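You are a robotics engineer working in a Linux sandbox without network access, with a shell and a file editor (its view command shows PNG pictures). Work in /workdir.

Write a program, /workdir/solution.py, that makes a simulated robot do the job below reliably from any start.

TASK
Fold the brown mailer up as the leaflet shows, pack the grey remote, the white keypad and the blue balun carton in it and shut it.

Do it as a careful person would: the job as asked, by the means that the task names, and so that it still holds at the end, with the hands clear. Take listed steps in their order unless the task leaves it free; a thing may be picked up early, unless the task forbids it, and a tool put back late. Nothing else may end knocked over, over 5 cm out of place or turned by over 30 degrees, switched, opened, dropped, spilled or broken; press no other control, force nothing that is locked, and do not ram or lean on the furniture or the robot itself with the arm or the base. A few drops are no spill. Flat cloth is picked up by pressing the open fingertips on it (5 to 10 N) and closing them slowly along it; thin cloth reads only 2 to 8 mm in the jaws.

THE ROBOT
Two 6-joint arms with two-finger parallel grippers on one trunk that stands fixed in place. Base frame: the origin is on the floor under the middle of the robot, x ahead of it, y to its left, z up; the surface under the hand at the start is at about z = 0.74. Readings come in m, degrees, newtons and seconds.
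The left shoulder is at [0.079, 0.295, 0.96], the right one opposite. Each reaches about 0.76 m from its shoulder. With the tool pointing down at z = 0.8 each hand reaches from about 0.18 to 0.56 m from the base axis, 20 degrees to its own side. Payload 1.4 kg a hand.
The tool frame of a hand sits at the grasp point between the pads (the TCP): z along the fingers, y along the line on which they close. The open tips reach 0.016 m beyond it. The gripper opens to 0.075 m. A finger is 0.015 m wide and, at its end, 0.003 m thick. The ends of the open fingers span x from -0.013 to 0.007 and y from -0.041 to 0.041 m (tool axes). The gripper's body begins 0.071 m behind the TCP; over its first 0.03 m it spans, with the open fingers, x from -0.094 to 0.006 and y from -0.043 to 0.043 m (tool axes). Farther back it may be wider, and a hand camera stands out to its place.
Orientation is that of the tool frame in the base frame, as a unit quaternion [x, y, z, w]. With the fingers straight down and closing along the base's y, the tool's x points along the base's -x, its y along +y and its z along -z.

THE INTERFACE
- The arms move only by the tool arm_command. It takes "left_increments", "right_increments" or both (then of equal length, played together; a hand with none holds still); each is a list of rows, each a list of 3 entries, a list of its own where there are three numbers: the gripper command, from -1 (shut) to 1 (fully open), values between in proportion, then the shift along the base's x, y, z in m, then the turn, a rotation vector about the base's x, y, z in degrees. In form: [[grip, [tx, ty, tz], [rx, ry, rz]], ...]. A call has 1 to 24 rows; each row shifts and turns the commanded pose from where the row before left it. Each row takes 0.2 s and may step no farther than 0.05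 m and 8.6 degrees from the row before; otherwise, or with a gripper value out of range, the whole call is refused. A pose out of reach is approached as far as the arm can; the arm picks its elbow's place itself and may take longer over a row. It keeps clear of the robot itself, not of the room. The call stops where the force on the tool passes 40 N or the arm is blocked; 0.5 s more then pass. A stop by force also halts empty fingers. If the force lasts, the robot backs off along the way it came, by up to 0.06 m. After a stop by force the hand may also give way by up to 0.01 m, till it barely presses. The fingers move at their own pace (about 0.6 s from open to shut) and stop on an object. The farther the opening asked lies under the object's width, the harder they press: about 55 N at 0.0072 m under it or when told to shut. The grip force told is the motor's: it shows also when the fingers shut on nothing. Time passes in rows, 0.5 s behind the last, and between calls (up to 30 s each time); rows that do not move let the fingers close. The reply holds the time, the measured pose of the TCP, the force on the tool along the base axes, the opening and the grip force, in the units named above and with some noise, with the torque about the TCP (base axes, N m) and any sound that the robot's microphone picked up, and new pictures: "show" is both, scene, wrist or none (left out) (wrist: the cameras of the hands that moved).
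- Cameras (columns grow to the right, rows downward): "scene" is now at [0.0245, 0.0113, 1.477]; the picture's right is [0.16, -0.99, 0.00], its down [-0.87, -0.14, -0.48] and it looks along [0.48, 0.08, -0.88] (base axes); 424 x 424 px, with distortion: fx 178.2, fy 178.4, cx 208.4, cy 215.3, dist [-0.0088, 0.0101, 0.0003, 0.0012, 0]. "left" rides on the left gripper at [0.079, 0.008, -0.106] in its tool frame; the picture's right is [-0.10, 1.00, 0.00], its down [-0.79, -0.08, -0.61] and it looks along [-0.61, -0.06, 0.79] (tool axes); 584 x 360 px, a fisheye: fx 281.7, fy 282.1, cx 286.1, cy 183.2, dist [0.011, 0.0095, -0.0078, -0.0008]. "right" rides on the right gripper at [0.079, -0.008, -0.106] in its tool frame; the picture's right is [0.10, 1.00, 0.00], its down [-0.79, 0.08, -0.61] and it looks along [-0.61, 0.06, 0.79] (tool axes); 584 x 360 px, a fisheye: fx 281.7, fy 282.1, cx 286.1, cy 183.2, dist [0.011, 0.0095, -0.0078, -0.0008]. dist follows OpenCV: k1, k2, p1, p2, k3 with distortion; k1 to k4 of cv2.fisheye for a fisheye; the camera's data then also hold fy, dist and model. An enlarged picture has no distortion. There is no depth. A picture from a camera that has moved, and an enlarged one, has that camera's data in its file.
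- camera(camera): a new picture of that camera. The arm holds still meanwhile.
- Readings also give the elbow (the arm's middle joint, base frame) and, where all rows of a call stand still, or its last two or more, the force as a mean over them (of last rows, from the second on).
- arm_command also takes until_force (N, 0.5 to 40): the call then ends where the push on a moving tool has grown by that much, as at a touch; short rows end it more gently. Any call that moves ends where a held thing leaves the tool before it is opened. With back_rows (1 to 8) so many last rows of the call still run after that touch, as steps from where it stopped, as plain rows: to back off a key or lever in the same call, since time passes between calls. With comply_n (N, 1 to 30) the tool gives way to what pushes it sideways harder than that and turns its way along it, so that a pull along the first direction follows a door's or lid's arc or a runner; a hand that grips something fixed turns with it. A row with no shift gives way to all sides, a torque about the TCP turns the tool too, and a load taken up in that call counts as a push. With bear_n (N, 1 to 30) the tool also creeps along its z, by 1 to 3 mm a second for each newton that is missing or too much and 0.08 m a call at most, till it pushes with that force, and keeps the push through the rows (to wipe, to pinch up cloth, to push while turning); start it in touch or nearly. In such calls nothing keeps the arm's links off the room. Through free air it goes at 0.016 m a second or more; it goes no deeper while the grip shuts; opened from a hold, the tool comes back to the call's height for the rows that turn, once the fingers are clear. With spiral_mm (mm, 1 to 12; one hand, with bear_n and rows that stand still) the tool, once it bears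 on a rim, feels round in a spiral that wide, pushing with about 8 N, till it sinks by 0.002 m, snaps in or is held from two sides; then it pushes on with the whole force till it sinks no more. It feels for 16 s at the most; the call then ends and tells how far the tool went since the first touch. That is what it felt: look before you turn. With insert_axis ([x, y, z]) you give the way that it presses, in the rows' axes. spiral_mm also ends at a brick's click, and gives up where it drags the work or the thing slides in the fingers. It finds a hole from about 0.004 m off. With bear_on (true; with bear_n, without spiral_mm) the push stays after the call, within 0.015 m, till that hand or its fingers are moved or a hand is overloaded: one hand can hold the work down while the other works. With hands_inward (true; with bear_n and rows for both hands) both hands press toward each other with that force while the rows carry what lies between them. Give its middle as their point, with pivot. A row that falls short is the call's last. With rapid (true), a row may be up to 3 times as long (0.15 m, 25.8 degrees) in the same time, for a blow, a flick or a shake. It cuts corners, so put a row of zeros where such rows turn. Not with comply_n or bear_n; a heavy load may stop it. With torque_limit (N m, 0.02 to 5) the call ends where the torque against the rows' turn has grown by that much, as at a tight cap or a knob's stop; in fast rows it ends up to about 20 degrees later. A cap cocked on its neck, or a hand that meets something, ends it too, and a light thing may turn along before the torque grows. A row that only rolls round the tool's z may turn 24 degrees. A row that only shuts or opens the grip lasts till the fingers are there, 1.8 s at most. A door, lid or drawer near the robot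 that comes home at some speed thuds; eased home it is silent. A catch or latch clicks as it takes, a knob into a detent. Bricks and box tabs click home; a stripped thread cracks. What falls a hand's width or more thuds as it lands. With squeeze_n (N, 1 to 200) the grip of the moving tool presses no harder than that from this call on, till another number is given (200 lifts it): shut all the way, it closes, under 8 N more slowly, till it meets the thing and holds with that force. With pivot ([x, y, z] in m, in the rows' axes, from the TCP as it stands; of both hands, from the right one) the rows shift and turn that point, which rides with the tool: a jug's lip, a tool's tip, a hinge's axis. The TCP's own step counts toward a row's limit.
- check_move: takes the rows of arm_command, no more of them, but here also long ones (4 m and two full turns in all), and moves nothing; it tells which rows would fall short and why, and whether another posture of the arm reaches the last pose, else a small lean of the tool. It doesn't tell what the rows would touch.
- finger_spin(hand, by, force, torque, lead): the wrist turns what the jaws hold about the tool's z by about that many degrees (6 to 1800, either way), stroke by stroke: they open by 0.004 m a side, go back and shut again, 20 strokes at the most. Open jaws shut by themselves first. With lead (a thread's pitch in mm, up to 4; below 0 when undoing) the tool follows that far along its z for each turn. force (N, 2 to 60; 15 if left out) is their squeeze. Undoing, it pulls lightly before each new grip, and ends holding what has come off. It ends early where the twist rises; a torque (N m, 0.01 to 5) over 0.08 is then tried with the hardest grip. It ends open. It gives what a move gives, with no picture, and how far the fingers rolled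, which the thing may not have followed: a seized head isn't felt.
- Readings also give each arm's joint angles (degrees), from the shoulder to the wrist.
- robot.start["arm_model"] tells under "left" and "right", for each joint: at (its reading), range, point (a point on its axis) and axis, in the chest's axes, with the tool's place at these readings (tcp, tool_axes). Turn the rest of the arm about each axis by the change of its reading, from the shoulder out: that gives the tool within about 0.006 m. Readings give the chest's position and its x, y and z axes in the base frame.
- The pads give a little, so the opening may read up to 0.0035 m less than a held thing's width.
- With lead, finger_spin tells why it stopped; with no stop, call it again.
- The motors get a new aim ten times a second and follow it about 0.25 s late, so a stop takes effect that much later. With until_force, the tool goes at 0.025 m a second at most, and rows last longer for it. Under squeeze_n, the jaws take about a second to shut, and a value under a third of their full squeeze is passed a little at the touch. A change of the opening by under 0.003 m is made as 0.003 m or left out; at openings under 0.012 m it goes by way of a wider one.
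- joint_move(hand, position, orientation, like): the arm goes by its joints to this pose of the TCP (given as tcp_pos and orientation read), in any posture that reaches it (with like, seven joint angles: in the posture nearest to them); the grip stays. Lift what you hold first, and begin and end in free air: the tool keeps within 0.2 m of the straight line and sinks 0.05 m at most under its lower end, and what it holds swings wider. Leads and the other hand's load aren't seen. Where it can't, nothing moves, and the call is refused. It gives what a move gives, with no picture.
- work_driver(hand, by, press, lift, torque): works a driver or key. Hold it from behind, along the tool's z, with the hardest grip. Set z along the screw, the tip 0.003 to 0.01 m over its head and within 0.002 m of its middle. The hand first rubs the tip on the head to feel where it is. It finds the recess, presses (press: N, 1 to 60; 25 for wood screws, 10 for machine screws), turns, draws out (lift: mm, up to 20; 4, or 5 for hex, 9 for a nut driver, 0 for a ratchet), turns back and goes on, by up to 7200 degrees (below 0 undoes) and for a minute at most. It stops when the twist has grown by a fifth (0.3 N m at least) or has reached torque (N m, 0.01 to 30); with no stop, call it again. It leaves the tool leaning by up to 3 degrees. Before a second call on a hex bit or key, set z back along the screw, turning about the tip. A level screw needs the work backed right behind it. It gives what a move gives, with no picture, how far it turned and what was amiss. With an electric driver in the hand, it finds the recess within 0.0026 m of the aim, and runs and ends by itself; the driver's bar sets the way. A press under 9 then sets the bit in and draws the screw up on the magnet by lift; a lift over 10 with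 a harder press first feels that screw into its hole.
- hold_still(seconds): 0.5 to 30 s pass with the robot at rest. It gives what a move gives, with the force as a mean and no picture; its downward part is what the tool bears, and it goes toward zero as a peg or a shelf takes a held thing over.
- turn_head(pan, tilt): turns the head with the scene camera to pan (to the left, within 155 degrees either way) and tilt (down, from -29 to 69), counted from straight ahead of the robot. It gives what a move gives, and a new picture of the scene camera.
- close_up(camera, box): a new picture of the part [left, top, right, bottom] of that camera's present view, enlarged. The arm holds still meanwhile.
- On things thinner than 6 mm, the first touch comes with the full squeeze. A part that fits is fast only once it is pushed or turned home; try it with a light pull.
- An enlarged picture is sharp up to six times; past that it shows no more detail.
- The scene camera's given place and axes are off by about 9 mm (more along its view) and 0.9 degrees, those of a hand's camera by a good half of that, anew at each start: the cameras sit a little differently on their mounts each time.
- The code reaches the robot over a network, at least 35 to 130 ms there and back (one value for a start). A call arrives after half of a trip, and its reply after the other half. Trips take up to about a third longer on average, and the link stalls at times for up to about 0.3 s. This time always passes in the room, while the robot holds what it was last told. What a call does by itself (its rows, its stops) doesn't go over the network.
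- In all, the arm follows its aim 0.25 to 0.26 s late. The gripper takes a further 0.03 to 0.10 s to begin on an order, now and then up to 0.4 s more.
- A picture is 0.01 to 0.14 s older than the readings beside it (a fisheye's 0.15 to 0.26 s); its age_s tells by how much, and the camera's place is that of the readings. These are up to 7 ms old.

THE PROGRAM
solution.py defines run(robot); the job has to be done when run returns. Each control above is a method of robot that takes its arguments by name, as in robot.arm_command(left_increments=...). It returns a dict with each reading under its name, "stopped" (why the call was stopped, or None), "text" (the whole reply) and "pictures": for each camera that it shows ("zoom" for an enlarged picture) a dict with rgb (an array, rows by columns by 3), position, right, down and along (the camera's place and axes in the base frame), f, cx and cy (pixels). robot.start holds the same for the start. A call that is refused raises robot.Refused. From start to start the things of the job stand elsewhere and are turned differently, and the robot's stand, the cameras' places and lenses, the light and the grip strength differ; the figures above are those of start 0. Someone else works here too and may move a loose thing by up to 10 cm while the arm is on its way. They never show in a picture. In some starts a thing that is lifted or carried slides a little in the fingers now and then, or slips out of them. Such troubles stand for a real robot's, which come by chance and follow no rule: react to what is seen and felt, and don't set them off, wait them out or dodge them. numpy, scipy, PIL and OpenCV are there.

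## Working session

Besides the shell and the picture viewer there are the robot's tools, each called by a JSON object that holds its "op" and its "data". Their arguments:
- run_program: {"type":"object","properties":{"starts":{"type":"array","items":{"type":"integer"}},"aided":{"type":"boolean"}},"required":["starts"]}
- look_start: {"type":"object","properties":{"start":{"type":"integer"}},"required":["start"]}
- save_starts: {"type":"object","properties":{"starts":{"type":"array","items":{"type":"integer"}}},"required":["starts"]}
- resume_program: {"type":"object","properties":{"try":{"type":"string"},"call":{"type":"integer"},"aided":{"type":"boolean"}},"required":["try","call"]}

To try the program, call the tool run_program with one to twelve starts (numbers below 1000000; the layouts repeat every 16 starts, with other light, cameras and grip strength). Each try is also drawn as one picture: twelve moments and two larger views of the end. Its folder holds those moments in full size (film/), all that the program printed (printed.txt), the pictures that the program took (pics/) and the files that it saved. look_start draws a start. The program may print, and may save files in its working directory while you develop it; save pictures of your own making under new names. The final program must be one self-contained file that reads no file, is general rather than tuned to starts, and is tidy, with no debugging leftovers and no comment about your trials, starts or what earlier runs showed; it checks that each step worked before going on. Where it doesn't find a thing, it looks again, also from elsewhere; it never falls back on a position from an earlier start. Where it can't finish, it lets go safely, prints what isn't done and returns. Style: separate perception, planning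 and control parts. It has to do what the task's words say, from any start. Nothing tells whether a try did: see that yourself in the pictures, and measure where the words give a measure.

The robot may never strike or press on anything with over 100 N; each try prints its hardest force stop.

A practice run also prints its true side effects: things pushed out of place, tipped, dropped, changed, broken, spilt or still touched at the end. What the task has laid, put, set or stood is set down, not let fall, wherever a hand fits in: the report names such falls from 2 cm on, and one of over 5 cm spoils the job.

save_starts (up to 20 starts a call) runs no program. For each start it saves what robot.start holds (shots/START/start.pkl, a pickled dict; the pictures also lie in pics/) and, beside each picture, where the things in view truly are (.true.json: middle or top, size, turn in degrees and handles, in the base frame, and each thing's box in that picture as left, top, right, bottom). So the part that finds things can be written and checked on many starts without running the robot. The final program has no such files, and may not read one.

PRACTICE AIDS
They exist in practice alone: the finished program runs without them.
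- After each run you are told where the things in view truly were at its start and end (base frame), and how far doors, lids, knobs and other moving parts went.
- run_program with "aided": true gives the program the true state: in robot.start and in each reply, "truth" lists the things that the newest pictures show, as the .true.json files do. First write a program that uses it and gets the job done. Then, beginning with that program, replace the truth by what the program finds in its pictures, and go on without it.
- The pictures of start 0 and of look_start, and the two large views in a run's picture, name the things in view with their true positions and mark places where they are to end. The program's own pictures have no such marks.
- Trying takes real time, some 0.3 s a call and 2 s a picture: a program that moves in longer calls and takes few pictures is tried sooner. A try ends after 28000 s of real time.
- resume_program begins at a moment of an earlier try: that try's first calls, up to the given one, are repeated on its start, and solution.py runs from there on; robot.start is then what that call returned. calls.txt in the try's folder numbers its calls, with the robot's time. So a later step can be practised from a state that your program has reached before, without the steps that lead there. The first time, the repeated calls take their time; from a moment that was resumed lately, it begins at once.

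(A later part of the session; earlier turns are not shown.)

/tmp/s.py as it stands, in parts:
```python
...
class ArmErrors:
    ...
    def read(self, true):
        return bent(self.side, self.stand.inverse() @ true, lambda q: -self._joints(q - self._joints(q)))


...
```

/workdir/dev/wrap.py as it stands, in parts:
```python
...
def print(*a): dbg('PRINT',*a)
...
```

```bash
cd /workdir; cut -c1-150 runs/126_start164/log.txt; cat src/d2_table_moves.py
```

```text
-- the front folded #139
> press -1 back panel #139-147 t206 
  look #148   (442,15,-62) q0.96 err -1,-0,-0.3 back=1/0
> peel 4 15 #148-158 t230 True
> reach_under_front #158-165 t250 
> press -1 floor, clear of the front #165-174 t262 
  look #175   (441,17,-61) q0.91 err -2,-1,0.3 front=23/22 back=20/18
> fold_front 0 #175-178 t280 
  look #180   (448,18,-58) q0.94 err -1,0,0.2 front=71/71 back=17/18
-- the back folded #182
> press 1 floor, clear of the lid #182-189 t303 
  look #190   (447,20,-58) q0.95 err -2,-0,0.2 front=71/71 back=18/18
> raise_back #190-199 t330 
  look #201   (449,19,-58) q0.92 err -1,-0,0.8 back=47/45
-- the back folded #201
> press 1 side flap #201-210 t349 
  look #211   (448,19,-58) q0.92 err -1,-0,0.6 back=47/45
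> fold_back #211-219 t375 
  look #221   (445,17,-57) q0.98 err -1,0,0.6 front=71/71 back=82/84
DONE #223 t384 cpu13


# ---------------------------------------------------------------------------
# Planning: moving the blank and the items about the table
# ---------------------------------------------------------------------------

WALLS_PLACE = flat_pose(446, 15, -62)
BACK_PLACE = flat_pose(434, 10, -61)
SIDES_PLACE = flat_pose(400, -10, -90)
TURNING_POINT = vec(390, 30, TABLE_Z)
BLANK_MIDDLE = vec(0, 20, 0)
FINGERTIP = vec(0, 0, TIP)


def ears_place(side):
    """Turned so that the arm need not reach as far for the back ear."""
    return SIDES_PLACE @ Pose(turn_z(-7 * side))


def packing_place(front_edge):
    return flat_pose(np.clip(front_edge + 80, 385, 410), -10, -90)


def shutting_place(front_edge):
    return flat_pose(*packing_place(front_edge).p[:2], -96)


def blank_is_placed(place):
    return norm(WALLS_PLACE.p - place.p) < 14 and abs(wrap(WALLS_PLACE.yaw - place.yaw)) < 5


def drag_stroke(place):
    """Shift and turn for the blank's next stroke. Wide turns are made in the middle of the table, where there is room."""
    swing, middle = wrap(WALLS_PLACE.yaw - place.yaw), place(BLANK_MIDDLE)
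    shift = (TURNING_POINT if abs(swing) > 35 else WALLS_PLACE(BLANK_MIDDLE)) - middle
    if abs(swing) > 35 and norm(shift) > 70:
        swing = 0.0
    share = 1 / max(1, np.hypot(norm(shift) / 85, swing / 33))
    return share * shift * (1, 1, 0), share * swing


def dragged(place, shift, swing):
    middle = place(BLANK_MIDDLE)
    return Pose(turn_z(swing), middle + shift) @ place.shifted(-middle)


def on_card(points):
    """Whether all these points of the mailer's frame lie well on the flat blank."""
    round_them = (points[:, None, :2] + 14 * np.array([(1, 0), (-1, 0), (0, 1), (0, -1)])).reshape(-1, 2)
    return np.any([(round_them @ bounds[:, :2].T + bounds[:, 2]).max(1) < 3 for bounds in PANEL_BOUNDS], 0).all()


def pressing_path(side, points):
    """Poses that take the shut fingertips through points, as upright as the arm allows, and how much room that leaves."""
    heading = atan2(*(points[-1] - shoulder(side))[1::-1])
    options = []
    for tilt in (0, 12, 24, 36, 48, -12):
        R = pointing(heading, tilt)
        poses = [Pose(R, point - R @ FINGERTIP) for point in points]
        room = min(min(2 * joint_margin(side, pose), body_clearance(arm_balls(side, pose))) for pose in poses[::6])
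        options.append((poses, min(room, 25) - 0.2 * abs(tilt)))
    return max(options, key=lambda option: option[1])


def drag_paths(place, shift, swing, front_edge):
    """Each hand's path for a stroke. The fingers grip the card little better than the table does, so they press on
    panels that move much as a whole, and far apart."""
    stages = [dragged(place, share * shift, share * swing) for share in np.linspace(0, 1, 13)]
    options = {side: [] for side in SIDES}
    for _, _, _, outline in PANELS.values():
        corners = np.column_stack([outline, np.full(len(outline), CARD)])
        points = np.array([stage((corners.min(0) + corners.max(0)) / 2) for stage in stages])
        if np.ptp(outline, axis=0).min() > 30 and points[:, 0].min() > front_edge + 30:
            rubbing = np.linalg.norm(stages[-1](corners) - place(corners), axis=1).mean()
            for side in SIDES:
                path, room = pressing_path(side, points)
                options[side].append((path, room, norm(points[-1] - points[0]), rubbing, arm_balls(side, path[0]), arm_balls(side, path[-1])))

    def merit(pair):
        paths, room, travel, rubbing, starts, ends = zip(*pair)
        apart = min(ball_gaps(*starts).min(), ball_gaps(*ends).min())
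        span = norm(paths[0][0].p - paths[1][0].p)
        return min(*room, apart - 20) + 100 * sum(travel) / sum(rubbing) + 0.05 * min(span, 300)

    return {side: option[0] for side, option in zip(SIDES, max(product(*options.values()), key=merit))}


def patch(place, left, right, near, far):
    return place([(left, near, 0), (right, near, 0), (right, far, 0), (left, far, 0)])


def work_area(plan, place):
    """The cells of the table's plan that the mailer and the hands need, from the blank's present place on."""
    outlines = blank_outlines(place) + blank_outlines(WALLS_PLACE)
    while not blank_is_placed(place):
        place = dragged(place, *(part / 2 for part in drag_stroke(place)))
        outlines += blank_outlines(place)
    outlines += [patch(WALLS_PLACE, 45, 85, -150, -120), patch(WALLS_PLACE, -190, -140, 160, 190),
                 patch(SIDES_PLACE, -275, 275, -50, 50), patch(SIDES_PLACE, -150, 150, -100, 100), patch(ears_place(1), -235, 235, -45, 45)]
    return plan.covered(outlines, 26)


def packing_area(plan, place):
    """The cells of the table's plan that the folded mailer covers or hides."""
    return plan.covered([patch(place, -HALF_WIDTH, HALF_WIDTH, -HALF_DEPTH, 250)], 60)


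def footprint(item, margin=0.0):
    """Points of an item's outline and inside, in its own frame."""
    length, width = np.array(ITEMS[item]) / 2 + margin
    return np.array([(x, y, 0) for x in np.linspace(-length, length, 9) for y in np.linspace(-width, width, 5)])


def item_gap(item, places):
    """The room between an item and the nearest of the others (name: place); under 0 where they overlap."""
    others = [place(footprint(other)) for other, place in places.items() if other != item]
    return min([np.inf] + [(np.abs(places[item].inverse()(points)[:, :2]) - np.array(ITEMS[item]) / 2).max(1).min() for points in others])


def parting_pull(item, places, plan, free, reserved):
    """The shift that takes an item well away from the others, and keeps it on the table and out of the mailer's way."""
    def merit(shift):
        goal = places[item].shifted(shift)
        cells = plan.cells(goal(footprint(item, 15)))
        reach = min(norm((goal.p - shoulder(side))[:2]) for side in SIDES)
        return min(item_gap(item, {**places, item: goal}), 50) + 400 * free[cells].mean() - 80 * reserved[cells].mean() - 0.1 * reach

    return max((80 * vec(cos(a), sin(a), 0) for a in range(0, 360, 20)), key=merit)


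def grips(pitches):
    """Tool poses in an item's frame that take it across its width, with the fingertips just over what it lies on."""
    for pitch in pitches:
        for flip in (0, 180):
            R = turn_z(flip) @ turn((0, pitch, 0)) @ DOWN
            yield Pose(R, 9.5 * UP - R @ (0, 0, TIP - 5)), pitch


def grip_room(room, tool):
    """How easily an arm comes down to a pose at an item; under 0 it cannot."""
    return min(room.clearance(tool.shifted(45 * UP)) - 4, 4 * joint_margin(room.side, tool), 2 * body_clearance(arm_balls(room.side, tool, OPEN)),
               4 * joint_margin(room.side, tool.shifted(90 * UP)), 20)


def best_grip(room, place, pitches=(0,), least=6):
    """The best grip on an item at place, or None."""
    score, grip = max(((grip_room(room, place @ grip) - 0.25 * abs(pitch), grip) for grip, pitch in grips(pitches)), key=lambda pair: pair[0])
    return grip if score > least else None


def level_path(side, start, goal):
    """Poses that carry a level item from start to goal, turning it the way and at the time that suit the arm best."""
    swing, times = Pose(goal.R @ start.R.T).yaw, np.linspace(0, 1, 9)[1:-1]
    paths = [[Pose(turn_z(angle * t ** lag) @ start.R, start.p + t * (goal.p - start.p)) for t in times] + [goal]
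             for angle in (swing, swing - 360 * np.sign(swing)) for lag in (3, 1, 0.4)]
    return max(paths, key=lambda path: min(12, *(joint_margin(side, pose) for pose in path)))


def free_places(item, plan, allowed, near):
    """Places for an item within the allowed cells: roomy ones near a point first."""
    space = cv2.distanceTransform(allowed.astype(np.uint8), cv2.DIST_L2, 5) * plan.cell
    middles, options = plan.xy[::4, ::4][allowed[::4, ::4]], []
    for yaw in range(0, 360, 20):
        clear = space[plan.cells(middles[:, None] + (footprint(item) @ turn_z(yaw).T)[:, :2])].min(1)
        scores = 6 * np.minimum(clear, 16) - np.linalg.norm(middles - near, axis=1)
        options += [(score, *middle, yaw) for score, middle in zip(scores[clear > 4], middles[clear > 4])]
    return [flat_pose(x, y, yaw) for _, x, y, yaw in sorted(options, reverse=True)]


def stowing_place(places, room, grip, next_room, next_pitches):
    """The first of the places where one arm can put an item down and the next can take it again, or None."""
    def in_range(side, place):
        return 170 < norm((place.p - shoulder(side))[:2]) < 590

    for place in places:
        if in_range(room.side, place) and in_range(next_room.side, place) and joint_margin(room.side, place @ grip) > 6:
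            if grip_room(room, place @ grip) > 14 and best_grip(next_room, place, next_pitches, 12):
                return place
    return None
```

```bash
cd /workdir; sed -n 1,94p src/a_geom.py; cat src/c1_vision.py
```

```text
import re
from itertools import product

import cv2
import numpy as np
from scipy.ndimage import grey_closing
from scipy.sparse.csgraph import dijkstra
from scipy.spatial import ConvexHull, cKDTree
from scipy.spatial.transform import Rotation

# ---------------------------------------------------------------------------
# Geometry. Lengths are millimetres and angles degrees throughout.
# ---------------------------------------------------------------------------

SIDES = (1, -1)
HAND_NAME = {1: 'right', -1: 'left'}
UP = np.array([0.0, 0.0, 1.0])
TABLE_Z = 740.0


def sin(a):
    return np.sin(np.radians(a))


def cos(a):
    return np.cos(np.radians(a))


def atan2(y, x):
    return np.degrees(np.arctan2(y, x))


def wrap(a, period=360.0):
    return (a + period / 2) % period - period / 2


def vec(*xs):
    return np.array(xs, float)


def norm(v):
    return float(np.linalg.norm(v))


def unit(v):
    return np.asarray(v, float) / norm(v)


def turn(rotation_vector):
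    return cv2.Rodrigues(np.radians(np.asarray(rotation_vector, float)))[0]


def turn_z(a):
    return turn((0, 0, a))


def turn_vector(matrix):
    return Rotation.from_matrix(matrix).as_rotvec(degrees=True)


class Pose:
    """A rigid placement: rotation R and position p."""

    def __init__(self, R=None, p=(0, 0, 0)):
        self.R = np.eye(3) if R is None else R
        self.p = np.array(p, float)

    def __matmul__(self, other):
        return Pose(self.R @ other.R, self.R @ other.p + self.p)

    def __call__(self, points):
        return np.asarray(points, float) @ self.R.T + self.p

    def inverse(self):
        return Pose(self.R.T, -self.R.T @ self.p)

    def shifted(self, offset):
        return Pose(self.R, self.p + offset)

    @property
    def yaw(self):
        return atan2(self.R[1, 0], self.R[0, 0])


def nudged(pose, change):
    """A pose shifted and turned in its own axes."""
    return pose @ Pose(turn(change[3:6]), change[:3])


def flat_pose(x, y, yaw, z=TABLE_Z):
    return Pose(turn_z(yaw), (x, y, z))


def pointing(azimuth, tilt, roll=0.0):


# ---------------------------------------------------------------------------
# Perception: pictures and edges
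# ---------------------------------------------------------------------------

class Setback(Exception):
    """A step did not go as planned."""


def rows_unit(v):
    return v / (np.linalg.norm(v, axis=-1, keepdims=True) + 1e-9)


def rows_dot(a, b):
    return (a * b).sum(-1)


def sample(image, pixels):
    """Values of an image at any array of pixel positions; NaN outside it."""
    flat = np.asarray(pixels, np.float32).reshape(-1, 2)
    block = np.zeros((-(-len(flat) // 1024) * 1024 or 1024, 2), np.float32)
    block[:len(flat)] = flat
    values = cv2.remap(image, block.reshape(-1, 1024, 2), None, cv2.INTER_LINEAR, borderValue=np.nan)
    return values.reshape(-1)[:len(flat)].reshape(np.shape(pixels)[:-1])


def given_camera(picture):
    axes = np.column_stack([picture[k] for k in ('right', 'down', 'along')]).astype(float)
    return Pose(Rotation.from_matrix(axes).as_matrix(), 1000 * np.array(picture['position']))


class View:
    """A picture with its lens and the camera's place (axes: right, down, along). Balls mark what the arms hide."""

    def __init__(self, picture, camera=None, balls=()):
        self.rgb = np.asarray(picture['rgb'])
        self.camera = camera or given_camera(picture)
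        self.focus = vec(picture['f'], picture.get('fy', picture['f']))
        self.centre = vec(picture['cx'], picture['cy'])
        self.fisheye = picture.get('model') == 'fisheye'
        self.distortion = np.array(picture.get('dist', np.zeros(5)), float)
        smooth = np.log(cv2.GaussianBlur(self.rgb.astype(np.float32), (0, 0), 0.7) + 8)
        self.redness = smooth[..., 0] - smooth[..., 1]
        self.yellowness = smooth[..., 1] - smooth[..., 2]
        self.light = smooth.mean(-1)
        self.grey = cv2.GaussianBlur(self.rgb.astype(np.float32).mean(-1), (0, 0), 0.7)
        self.hidden = self._behind(balls)
        dark = self.light < np.percentile(self.light, 80) - 1.15
        self.card_redness = np.where(dark | self.hidden, np.float32(np.nan), self.redness)

    def _behind(self, balls):
        mask, angles = np.zeros(self.light.shape, np.uint8), np.arange(0, 360, 20)
        for *middle, radius in balls:
            sight = vec(*middle) - self.camera.p
            if sight @ self.camera.R[:, 2] > radius + 10:
                across = unit(np.cross(sight, self.camera.R[:, 1]))
                ring = middle + radius * (np.outer(cos(angles), across) + np.outer(sin(angles), np.cross(unit(sight), across)))
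                cv2.fillConvexPoly(mask, np.clip(self.pixels(ring), -9999, 9999).astype(np.int32), 1)
        return mask > 0

    def pixels(self, points, camera=None):
        x, y, z = np.moveaxis((camera or self.camera).inverse()(points), -1, 0)
        k = self.distortion
        if self.fisheye:
            r = np.hypot(x, y) + 1e-9
            t = np.arctan2(r, z)
            scale = np.minimum(t, 1.6) * (1 + np.polyval([k[3], k[2], k[1], k[0], 0], np.minimum(t, 1.3) ** 2)) / r
            a, b = x * scale, y * scale
        else:
            a, b = x / np.maximum(z, 1), y / np.maximum(z, 1)
            r2 = a * a + b * b
            scale = 1 + r2 * (k[0] + r2 * (k[1] + r2 * k[4]))
            a, b = (a * scale + 2 * k[2] * a * b + k[3] * (r2 + 2 * a * a),
                    b * scale + 2 * k[3] * a * b + k[2] * (r2 + 2 * b * b))
        return np.stack([a, b], -1) * self.focus + self.centre

    def normals(self, points, directions, camera=None):
        """Pixels of edge points and the unit directions in the picture across those edges."""
        pixels = self.pixels(points, camera)
        return pixels, rows_unit(self.pixels(points + directions, camera) - pixels)


def find_edges(image, pixels, normals, reach, least, signed=True):
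    """Looks along each normal for the steepest drop. Gives its offset in pixels and its steepness (0: none)."""
    steps = np.arange(-reach - 1.5, reach + 1.6, 0.5)
    profile = sample(image, pixels[:, None] + steps[:, None] * normals[:, None])
    drop = (profile[:, :-4] - profile[:, 4:]) / 2
    drop, steps = np.nan_to_num(drop if signed else np.abs(drop)), steps[2:-2]
    best = 1 + (drop * (1 - 0.4 * (steps / reach) ** 2))[:, 1:-1].argmax(1)
    before, peak, after = (drop[np.arange(len(best)), best + k] for k in (-1, 0, 1))
    shift = 0.25 * (before - after) / np.minimum(before - 2 * peak + after, -1e-6)
    return steps[best] + np.clip(shift, -0.5, 0.5), np.where((peak > least) & (before > 0) & (after > 0), peak, 0.0)


def solve(residuals, guess, spread, rounds=3, soft=1.0, start=None):
    """Robust least squares for parameters expected within spread of a guess. Gives them and their uncertainty."""
    guess, spread = np.asarray(guess, float), np.asarray(spread, float)
    x = guess.copy() if start is None else np.array(start, float)
    now = residuals(x)
    slopes = np.column_stack([(residuals(x + 0.02 * step) - now) / 0.02 for step in np.eye(len(x))])
    for _ in range(rounds):
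        weights = 1 / (1 + (now / soft) ** 2)
        curvature = slopes.T @ (weights[:, None] * slopes) + np.diag(spread ** -2.0)
        x = x - np.linalg.solve(curvature, slopes.T @ (weights * now) + (x - guess) / spread ** 2)
        now = residuals(x)
    return x, np.sqrt(np.diag(np.linalg.inv(curvature)))


# ---------------------------------------------------------------------------
# Perception: the mailer's edges as a camera sees them
# ---------------------------------------------------------------------------

PANEL_NAMES = list(PANELS)


def make_rim(spacing=5.0):
    """Points along every panel's outline: panel number, place and direction of the outline."""
    rim = []
    for number, (_, _, _, outline) in enumerate(PANELS.values()):
        for a, b in zip(outline, np.roll(outline, -1, 0)):
            count = max(1, round(norm(b - a) / spacing))
            rim += [(number, *(a + (b - a) * (k + 0.5) / count), CARD / 2, *unit(b - a), 0) for k in range(count)]
    rim = np.array(rim)
    return rim[:, 0].astype(int), rim[:, 1:4], rim[:, 4:7]


RIM_PANEL, RIM_POINT, RIM_TANGENT = make_rim()
PANEL_BOUNDS = [ConvexHull(outline).equations for _, _, _, outline in PANELS.values()]


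def panel_depths(frames, eye, points):
    """For each panel and each sight line through a point: how far behind the point it meets the panel, or NaN."""
    depths = []
    for frame, bounds in zip(frames.values(), PANEL_BOUNDS):
        back = frame.inverse()
        origin, ray = back(eye), back(points) - back(eye)
        t = (CARD / 2 - origin[2]) / np.where(np.abs(ray[:, 2]) < 1e-6, 1e-6, ray[:, 2])
        inside = ((origin[:2] + t[:, None] * ray[:, :2]) @ bounds[:, :2].T + bounds[:, 2]).max(1) < 0.3
        depths.append(np.where(inside & (t > 0), (t - 1) * np.linalg.norm(ray, axis=1), np.nan))
    return np.array(depths)


class Rim:
    """The edge points of the mailer that are in sight from eye; skyline marks those with no card behind them."""

    def __init__(self, frames, eye):
        R = np.array([f.R for f in frames.values()])[RIM_PANEL]
        self.panel, self.local = RIM_PANEL, RIM_POINT
        tangent, normal = np.einsum('nij,nj->ni', R, RIM_TANGENT), R[:, :, 2]
        sight = rows_unit(self.points(frames) - eye)
        across = rows_unit(np.cross(tangent, sight))
        across *= np.sign(rows_dot(across, np.cross(tangent, normal)))[:, None]
        self.local = RIM_POINT + np.outer(np.sign(rows_dot(across, normal)), UP * CARD / 2)
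        points = self.points(frames)
        own = np.arange(len(frames))[:, None] == RIM_PANEL
        hidden = ((panel_depths(frames, eye, points) < -5) & ~own).any(0)
        beside = np.fmin(panel_depths(frames, eye, points + 1.5 * across), panel_depths(frames, eye, points + 4 * across))
        keep = ~hidden & ~(beside < 12).any(0) & (np.abs(rows_dot(tangent, sight)) < 0.95)
        self.panel, self.local, self.across = RIM_PANEL[keep], self.local[keep], across[keep]
        self.skyline = np.isnan(beside).all(0)[keep]
        self.length = np.sqrt(1 - rows_dot(tangent, sight)[keep] ** 2)
        self.cut = (rows_dot(np.cross(tangent, normal), -sight) > 0.3)[keep]

    def points(self, frames):
        R, p = np.array([f.R for f in frames.values()]), np.array([f.p for f in frames.values()])
        return np.einsum('nij,nj->ni', R[self.panel], self.local) + p[self.panel]


def outline_match(view, points, across, camera, reach):
    """Pairs outline points with edges of card colour. Gives the paired points' numbers, pixels and normals."""
    pixels, normals = view.normals(points, across, camera)
    offsets, strength = find_edges(view.card_redness, pixels, normals, reach, 0.012)
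    found = np.flatnonzero(strength)
    return found, (pixels + offsets[:, None] * normals)[found], normals[found]


def locate_camera(view, place, doubt=8.0):
    """Where a camera truly is, from the flat blank at place. Also gives the blank's points and their pixels."""
    frames = panel_frames(place, {})
    rim = Rim(frames, view.camera.p)
    points, across = rim.points(frames)[rim.skyline], rim.across[rim.skyline]
    pan = np.arange(-doubt, doubt + 0.1, 1.0)
    trials = [nudged(view.camera, (0, 0, 0, a, b, c)) for a in pan for b in pan for c in pan[::2]]
    band = np.stack([points[::3] - 6 * across[::3], points[::3] + 6 * across[::3]])
    seen = sample(view.card_redness, np.array([view.pixels(band, camera) for camera in trials]))
    camera = trials[np.nansum(np.clip(seen[:, 0] - seen[:, 1], -0.1, 0.1), 1).argmax()]
    for reach in (12, 8, 5, 3, 3):
        found, pixels, normals = outline_match(view, points, across, camera, reach)
        change, _ = solve(lambda x: rows_dot(view.pixels(points[found], nudged(camera, x)) - pixels, normals),
                          np.zeros(6), (10, 10, 10, 3, 3, 3), soft=reach / 4)
        camera = nudged(camera, change)
    good = np.abs(rows_dot(view.pixels(points[found], camera) - pixels, normals)) < 1.5
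    return camera, (place.inverse()(points[found][good]), pixels[good], normals[good])
```

```bash
cd /workdir; cat src/c2_calibration.py src/c3_table.py; sed -n 56,110p src/d1_routes.py; python3 -m pyflakes --version; cat src/*.py | awk '{ if (length>140) n++; if (length>130) m++; if (length>120) k++ } END {print n,m,k,NR}'
```

```text
# ---------------------------------------------------------------------------
# Perception: calibration of the hands and cameras on the flat blank
# ---------------------------------------------------------------------------

def finger_outline():
    """Points on the open fingers' outline as their camera sees it, and directions that lead off the fingers."""
    outer = zip((11, 6, 0, -8, -16, -24, -32, -40, -48), (3.6, 4.4, 5.5, 6.9, 9.2, 12.6, 15.9, 19.2, 22.5))
    inner = zip((12, 6, 0, -8, -16, -24, -32), (-6.2, -11.7, -16.9, -22.2, -27.4, -32.6, -37.9))
    one = [((6, OPEN / 2 + y, z), (0, 0.3, -1), (0, 1, 0)) for z, y in outer]
    one += [((x, OPEN / 2, z), (-0.87, 0, -1), (0, -1, 0)) for z, x in inner]
    one += [((6, OPEN / 2 + 1.2, 14.5), (0, 1, 0), (0, 0, 1))]
    return np.concatenate([np.array(one), np.array(one) * (1, -1, 1)]).transpose(1, 0, 2)


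def locate_mount(views, nominal):
    """Where a hand camera truly sits in its tool frame, from the fingers in its pictures."""
    view, darkness = views[0], -np.mean([v.grey for v in views], 0)
    points, tangents, outward = finger_outline()
    change = np.zeros(6)
    for reach in (20, 12, 6, 3, 3):
        camera = nudged(nominal, change)
        pixels, along = view.normals(points, tangents, camera)
        normals = along[:, ::-1] * (1, -1)
        normals *= np.sign(rows_dot(normals, view.pixels(points + outward, camera) - pixels))[:, None]
        offsets, strength = find_edges(darkness, pixels, normals, reach, 5)
        edges = pixels + offsets[:, None] * normals
        change, _ = solve(lambda x: (strength > 0) * rows_dot(view.pixels(points, nudged(nominal, x)) - edges, normals) / 0.4,
                          np.zeros(6), (3.2, 3.2, 6, 0.35, 0.35, 0.35), soft=reach, start=change)
    return nudged(nominal, change)


def fit_arms(sightings, mounts, place):
    """Fits both arms' errors and the blank's place to sightings (side, read tool, view, matched blank edges)."""
    def unpack(x):
        chest, arms = Pose(None, (0, 0, 960)), {}
        for side, own in zip(SIDES, x[9:].reshape(2, 12)):
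            joint = Pose(None, shoulder(side))
            stand = nudged(chest, x[3:9]) @ chest.inverse() @ nudged(joint, own[6:]) @ joint.inverse()
            arms[side] = ArmErrors(side, own[:6], stand)
        return arms, place @ flat_pose(*x[:3], z=0)

    def residuals(x):
        arms, blank = unpack(x)
        return np.concatenate([
            rows_dot(view.pixels(blank(points), arms[side].true(tool) @ mounts[side]) - pixels, normals) / 3
            for side, tool, view, (points, pixels, normals) in sightings])

    arm = (1, 1, 1, 2.5, 2.5, 2.5, 3, 3, 2, 0.35, 0.35, 0.35)
    spread = np.r_[30, 30, 3, 4, 4, 4, 0.6, 0.6, 0.6, arm, arm]
    x = np.zeros(len(spread))
    for soft in (30, 2):
        x, _ = solve(residuals, np.zeros(len(spread)), spread, soft=soft, start=x)
    return (*unpack(x), 3 * np.median(np.abs(residuals(x))))


# ---------------------------------------------------------------------------
# Perception: the table from above
# ---------------------------------------------------------------------------

def ramp(values, zero, one):
    return np.clip((values - zero) / (one - zero), 0, 1)


class Plan:
    """A picture laid out on a level plane, rows along x and columns along y. Its colours are relative to the bare top's."""

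    def __init__(self, view, low, high, height, cell):
        self.low, self.height, self.cell = np.array(low, float), height, cell
        self.xy = np.stack(np.meshgrid(*(np.arange(a, b, cell) for a, b in zip(low, high)), indexing='ij'), -1).astype(float)
        pixels = view.pixels(np.dstack([self.xy, np.full(self.xy.shape[:2], TABLE_Z + height)]))
        redness, yellowness, light, self.green = (sample(np.where(view.hidden, np.float32(np.nan), layer), pixels) for layer in (
            view.redness, view.yellowness, view.light, view.rgb[..., 1].astype(np.float32)))
        self.hidden = sample(view.hidden.astype(np.float32), pixels) > 0
        if np.isfinite(light).mean() < 0.02:
            raise Setback('the table is not in sight')
        top = light > np.nanpercentile(light, 75) - 0.5
        top &= yellowness < np.percentile(yellowness[top], 35) + 0.07
        self.redness, self.yellowness, self.light = (layer - np.median(layer[top]) for layer in (redness, yellowness, light))

    def cells(self, points):
        return tuple(np.clip(np.round((points[..., k] - self.low[k]) / self.cell), 0, self.xy.shape[k] - 1).astype(int) for k in (0, 1))

    def leave_out(self, mask):
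        for layer in (self.redness, self.yellowness, self.light):
            layer[mask] = np.nan

    def on_table(self):
        """Leaves out what lies beyond the edges of the table's top, and what stands at its back."""
        bare = ((self.yellowness > -0.055) | (self.green > 250)) & (self.light > -0.6)
        bare = cv2.morphologyEx(bare.astype(np.uint8), cv2.MORPH_OPEN, self.disc(8))
        _, labels, sizes, _ = cv2.connectedComponentsWithStats(bare)
        large = 1 + np.flatnonzero(sizes[1:, cv2.CC_STAT_AREA] > 0.1 * bare.sum())
        bay = int(150 / self.cell)
        top = np.pad(np.isin(labels, large) | self.hidden, bay).astype(np.uint8)
        self.leave_out(grey_closing(top, (bay, bay))[bay:-bay, bay:-bay] == 0)
        return self

    def backdrop(self, layer):
        """A layer without the small things in it."""
        coarse = np.clip(100 * np.nan_to_num(layer) + 128.5, 0, 255).astype(np.uint8)
        return (cv2.medianBlur(coarse, 2 * int(60 / self.cell) + 1) - 128.0) / 100

    def disc(self, radius):
        return cv2.getStructuringElement(cv2.MORPH_ELLIPSE, (2 * int(radius / self.cell) + 1,) * 2)

    def covered(self, outlines, margin):
        """The cells within a margin of these convex outlines."""
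        area = np.zeros(self.light.shape, np.uint8)
        for outline in outlines:
            cv2.fillConvexPoly(area, np.round((outline[:, :2] - self.low) / self.cell).astype(np.int32)[:, ::-1].copy(), 1)
        return cv2.dilate(area, self.disc(margin)) > 0

    def stencil(self, outlines, margin):
        """Outlines about the origin, filled, as a square picture."""
        half = int((max(np.abs(outline[:, :2]).max() for outline in outlines) + margin) / self.cell) + 1
        picture = np.zeros((8 * half + 4,) * 2, np.uint8)
        for outline in outlines:
            corners = 4 * (outline[:, 1::-1] / self.cell + half) + 1.5
            cv2.fillPoly(picture, [np.round(16 * corners).astype(np.int32)], 255, shift=4)
        return cv2.resize(picture, (2 * half + 1,) * 2, interpolation=cv2.INTER_AREA).astype(np.float32) / 255

    def best_fit(self, likeness, clutter, outlines_at, yaws, band):
        """The place where a shape holds most likeness and has least clutter round it, and that contrast, up to 1."""
        seen, fits = np.isfinite(self.light).astype(np.float32), []
        for yaw in yaws:
            inside = self.stencil(outlines_at(yaw), band)
            shares = [cv2.filter2D(np.nan_to_num(layer).astype(np.float32), -1, part, borderType=cv2.BORDER_CONSTANT)
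                      / np.maximum(cv2.filter2D(seen, -1, part, borderType=cv2.BORDER_CONSTANT), 0.8 * part.sum())
                      for layer, part in ((likeness, inside), (clutter, cv2.dilate(inside, self.disc(band)) - inside))]
            contrast = shares[0] - shares[1]
            cell = np.unravel_index(contrast.argmax(), contrast.shape)
            fits.append((flat_pose(*self.xy[cell], yaw), float(contrast[cell])))
        return max(fits, key=lambda fit: fit[1])


def table_plan(view, height):
    return Plan(view, (170, -660), (860, 580), height, 4)


def find_blank(view):
    """The flat blank, anywhere on the table, or None."""
    plan = table_plan(view, CARD)
    card = ramp(plan.redness + plan.yellowness, 0.08, 0.2) * (plan.light > -0.9)
    place, contrast = plan.best_fit(card, card, lambda yaw: blank_outlines(flat_pose(0, 0, yaw)), range(0, 360, 4), 20)
    return place if contrast > 0.45 else None


def item_likeness(plan, item):
    """How much each cell looks like a part of this item, and like anything but table or card. No item is tan."""
    foreign = ramp(np.minimum(plan.backdrop(plan.yellowness), 0) - plan.yellowness, 0.03, 0.09)
    weight, size = np.nan_to_num(foreign), (2 * int(22 / plan.cell) + 1,) * 2
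    blue, dark, bright = (cv2.blur(weight * mask, size) / (cv2.blur(weight, size) + 0.02) for mask in (
        plan.redness < -0.27, plan.light < -0.06, plan.light - plan.backdrop(plan.light) > -0.15))
    shade = {'remote': ramp(blue, 0.35, 0.2) * ramp(dark, 0.4, 0.65),
             'keypad': ramp(blue, 0.15, 0.03) * ramp(bright, 0.3, 0.6) * ramp(dark, 0.9, 0.65),
             'balun carton': ramp(blue, 0.12, 0.3)}
    clutter = np.maximum(foreign, ramp(plan.yellowness, -0.07, -0.12))
    return foreign * shade[item], clutter * ramp(plan.light, 0.12, 0) if item == 'remote' else clutter


def fit_item(view, plan, item, about, yaws):
    eye = view.camera.p - (*about[:2], TABLE_Z)

    def silhouette(yaw):
        corners = item_corners(item) @ turn_z(yaw).T
        corners = np.vstack([eye + (corners - eye) * (eye[2] - plan.height) / (eye[2] - z) for z in (0, ITEM_HEIGHT)])
        return [corners[ConvexHull(corners[:, :2]).vertices]]
    return plan.best_fit(*item_likeness(plan, item), silhouette, yaws, 3 * plan.cell + 4)


def rough_places(view, item):
    """The points of the table that look most like an item, the best first."""
    plan = table_plan(view, ITEM_HEIGHT / 2).on_table()
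    while True:
        point = fit_item(view, plan, item, view.camera.p, range(0, 180, 10))[0].p
        yield point
        plan.leave_out(np.linalg.norm(plan.xy - point[:2], axis=2) < 70)


def find_item(view, item, near, least):
    """An item that lies near a point and stands out by at least so much, or None. Its x runs along its length."""
    plan = Plan(view, near[:2] - 170, near[:2] + 170, ITEM_HEIGHT / 2, 2).on_table()
    place, _ = fit_item(view, plan, item, near, range(0, 180, 10))
    place, contrast = fit_item(view, plan, item, place.p, place.yaw + np.arange(-7, 8))
    return place if contrast > least else None


def contents(view, place):
    """How many square millimetres of each item's colour show through the open top of the mailer."""
    x, y = np.meshgrid(np.arange(-88, 89, 2.0), np.arange(-54, 55, 2.0))
    pixels = view.pixels(place(np.dstack([x, y, np.full(x.shape, LID_HINGE[2])])))
    redness, yellowness, light = (sample(layer, pixels) for layer in (view.redness, view.yellowness, view.light))
    card = yellowness > np.percentile(yellowness, 60) - 0.1
    foreign = yellowness < np.median(yellowness[card]) - 0.2
    blue, bright = redness < np.median(redness[card]) - 0.5, light > np.percentile(light[card], 80) + 0.15
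    colours = {'remote': ~blue & ~bright, 'keypad': ~blue & bright, 'balun carton': blue}
    return {item: 4 * (foreign & colour).sum() for item, colour in colours.items()}


def free_table(view, items):
    """The table's plan and the cells of its top that hold nothing but the mailer and the items (name: place)."""
    plan = table_plan(view, 0)
    free = ((plan.yellowness > -0.055) | (plan.green > 250) & (plan.yellowness > -0.09)) & (plan.light > -0.8)
    for item, place in items.items():
        local = np.abs(place.inverse()(np.dstack([plan.xy, np.full(free.shape, TABLE_Z)]))[..., :2])
        free |= (local < np.array(ITEMS[item]) / 2 + 18).all(-1) & (plan.backdrop(plan.light) > -0.6)
    free = cv2.morphologyEx(cv2.medianBlur(free.astype(np.uint8), 3), cv2.MORPH_OPEN, plan.disc(12))
    _, labels, sizes, _ = cv2.connectedComponentsWithStats(free)
    return plan, labels == 1 + sizes[1:, cv2.CC_STAT_AREA].argmax()
    def route(self, start, goal):
        """Poses that lead from start to goal by the shortest way that is about as clear as its ends allow."""
        rest, outward = rest_pose(self.side), vec(-0.4, -self.side, 0.3)
        stops = [start, goal, rest]
        for end in (start, goal):
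            stops += [end.shifted(70 * UP), end.shifted(-70 * end.R[:, 2]), end.shifted(90 * outward),
                      Pose(end.R, rest.p), Pose(end.R, vec(340, end.p[1], 900))]
        room = [min(SAFE, self.clearance(pose)) for pose in stops]
        ends = {0: room[0], 1: room[1]}

        def cost(i, j):
            a, b = stops[i], stops[j]
            length = norm(b.p - a.p) + 2 * norm(turn_vector(b.R @ a.R.T)) + 40
            if checked.get((i, j)) is None:
                return length
            return length + checked[i, j]

        def crowding(i, j):
            poses = between(self.side, stops[i], stops[j], 20, 10)
            total = 0.0
            for pose in poses:
                allowed = min([SAFE] + [c + 0.2 * norm(pose.p - stops[k].p) for k, c in ends.items()])
                total += 5 * max(0.0, allowed - self.clearance(pose)) ** 2
            return total

        checked = {}
        while True:
            costs = np.array([[cost(i, j) if i != j else 0 for j in range(len(stops))] for i in range(len(stops))])
            came_from, way = dijkstra(costs, indices=0, return_predecessors=True)[1], [1]
            while way[0] != 0:
                way.insert(0, came_from[way[0]])
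            fresh = [leg for leg in zip(way, way[1:]) if leg not in checked]
            if not fresh:
                return [stops[i] for i in way[1:]]
            checked.update({leg: crowding(*leg) for leg in fresh})


def viewpoints(room, mount, target, count):
    """Tool poses, as different in their joints as can be, from which a hand's camera looks at a target."""
    poses = []
    for azimuth in range(0, 360, 30):
        for tilt in (8, 22, 36, 50):
            for roll in range(0, 360, 30):
                R = pointing(azimuth, tilt, roll)
                sight = R @ mount.R[:, 2]
                tool = Pose(R, target - 330 * sight - R @ mount.p)
                if sight[2] < -0.7 and tool.p[2] > 830 and tool.p[0] < 520 and joint_margin(room.side, tool) > 12:
                    poses += [tool] if room.clearance(tool) > 35 else []
    joints = np.array([joints_for(room.side, pose) for pose in poses]) * (2, 2, 2, 1.5, 1.5, 1)
    chosen = [np.linalg.norm(joints - joints.mean(0), axis=1).argmin()]
    while len(chosen) < count:
        chosen.append(np.linalg.norm(joints[:, None] - joints[chosen], axis=2).min(1).argmax())
    return [poses[i] for i in sorted(chosen, key=lambda i: joints[i, 5])]
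5 26 68 2379
python3.13: No module named pyflakes
```

```bash
cd /workdir; cat > dev/unused.py <<'EOF'
import ast,glob,re,collections
src=''.join(open(f).read() for f in sorted(glob.glob('/workdir/src/*.py'))); T=ast.parse(src)
loads=collections.Counter()
for n in ast.walk(T):
    if isinstance(n,ast.Name) and isinstance(n.ctx,ast.Load): loads[n.id]+=1
    if isinstance(n,ast.Attribute) and isinstance(n.ctx,ast.Load): loads[n.attr]+=1
calls=collections.defaultdict(list)
for n in ast.walk(T):
    if isinstance(n,ast.Call): calls[getattr(n.func,'id',None) or getattr(n.func,'attr',None)].append(n)
for n in ast.walk(T):
    if isinstance(n,(ast.FunctionDef,ast.ClassDef)) and not loads[n.name] and n.name[:2]!='__': print('unused def',n.name)
    if isinstance(n,ast.Name) and isinstance(n.ctx,ast.Store) and not loads[n.id] and n.id!='_': print('unused name',n.id)
    if isinstance(n,ast.Attribute) and isinstance(n.ctx,ast.Store) and not loads[n.attr]: print('unused attr',n.attr)
    if isinstance(n,ast.alias) and not loads[n.asname or n.name]: print('unused import',n.name)
    if isinstance(n,ast.FunctionDef):
        used={m.id for m in ast.walk(n) if isinstance(m,ast.Name) and isinstance(m.ctx,ast.Load)}
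        for a in n.args.args:
            if a.arg not in used and a.arg not in('_','self'): print('unused arg',n.name,a.arg)
        if n.args.args and n.args.args[0].arg=='self' and 'self' not in used: print('no self',n.name)
        for m in ast.walk(n):
            if isinstance(m,ast.Name) and isinstance(m.ctx,ast.Store) and m.id not in used and m.id!='_': print('unused local',n.name,m.id)
        args=[a.arg for a in n.args.args if a.arg!='self']; k=len(args)-len(n.args.defaults)
        for i,a in enumerate(args):
            if i>=k and calls[n.name] and not any(len(c.args)>i or any(kw.arg in(a,None) for kw in c.keywords) or any(isinstance(x,ast.Starred) for x in c.args) for c in calls[n.name]): print('never passed',n.name,a)
for i,l in enumerate(src.split('\n')):
    if len(l)>130: print(len(l),l.strip()[:70])
EOF
python3 dev/unused.py; grep -n "solve(" src/*.py | cut -c1-140
```

```text
never passed wrap period
never passed find_edges signed
never passed solve rounds
never passed make_rim spacing
never passed locate_camera doubt
unused def run
never passed front_wall x
136 return tuple(np.clip(np.round((points[..., k] - self.low[k]) / self.ce
133 picture = self.robot.close_up(camera='scene', box=[int(v) for v in (*(
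133 """From above, a shut lid and a raised one have much the same outline;
139 return any(self._note_item(item, find_item(view, item, near, least)) f
148 grid = np.stack(np.meshgrid(*(np.linspace(a, b, 2 + int((b - a) / 12))
142 options[side].append((path, room, norm(points[-1] - points[0]), rubbin
140 patch(SIDES_PLACE, -275, 275, -50, 50), patch(SIDES_PLACE, -150, 150, 
138 return min([np.inf] + [(np.abs(places[item].inverse()(points)[:, :2]) 
133 return min(item_gap(item, {**places, item: goal}), 50) + 400 * free[ce
146 return min(room.clearance(tool.shifted(45 * UP)) - 4, 4 * joint_margin
142 score, grip = max(((grip_room(room, place @ grip) - 0.25 * abs(pitch),
134 R = blended(pointing(105, 50, -90), leaned(pointing(90, 0, -90), np.in
131 return self.flap(HALF_WIDTH + 52 * cos(angle) + 4 * sin(angle), 1.5 + 
131 """The shut fingers on the outside of the lid; near the hinge they can
136 self.arms.follow(-1, *(poses.behind_lid(angle) for angle in (125, 105,
136 arms.follow(side, poses.outer_wall(70, 0), poses.outer_wall(50, 0), po
137 way_out = [poses.lid_edge(25, 112, 48, 56, 50), poses.lid_edge(25, 140
134 arms.move_both({side: [poses.wing(angle) for angle in (150, 120, 95, 7
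137 arms.follow(side, *poses.lid_corner(35, gap=30), *poses.lid_corner(20,
132 return item in self.eyes.items and not self.reserved[self.eyes.plan.ce
135 """Brings an item a step nearer to a place out of the mailer's way, if
132 One that is too far off is drawn nearer first; one with no room on its
136 self.insist(f'the {item} out of the way', lambda: self.is_stowed(item)
140 locked = {outer: 90.0, top: 88.0, inner: 92.0, 'front': 89.0, 'back': 
136 eyes.look(locked, {outer: 52.0, top: 37.0, inner: 70.0}, {outer: 50.0,
150 self.insist('the mailer in place for packing', lambda: not any(hands.h
src/c1_vision.py:96:def solve(residuals, guess, spread, rounds=3, soft=1.0, start=None):
src/c1_vision.py:105:        x = x - np.linalg.solve(curvature, slopes.T @ (weights * now) + (x - guess) / spread ** 2)
src/c1_vision.py:190:        change, _ = solve(lambda x: rows_dot(view.pixels(points[found], nudged(camera, x)) - pixels, normals),
src/c2_calibration.py:29:        change, _ = solve(lambda x: (strength > 0) * rows_dot(view.pixels(points, nudged(nominal, x)) - edges, norm
src/c2_calibration.py:54:        x, _ = solve(residuals, np.zeros(len(spread)), spread, soft=soft, start=x)
src/c4_tracker.py:78:        return unpack(solve(residuals, level, spread, soft=reach / 3, start=np.zeros(len(level)))[0])
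```

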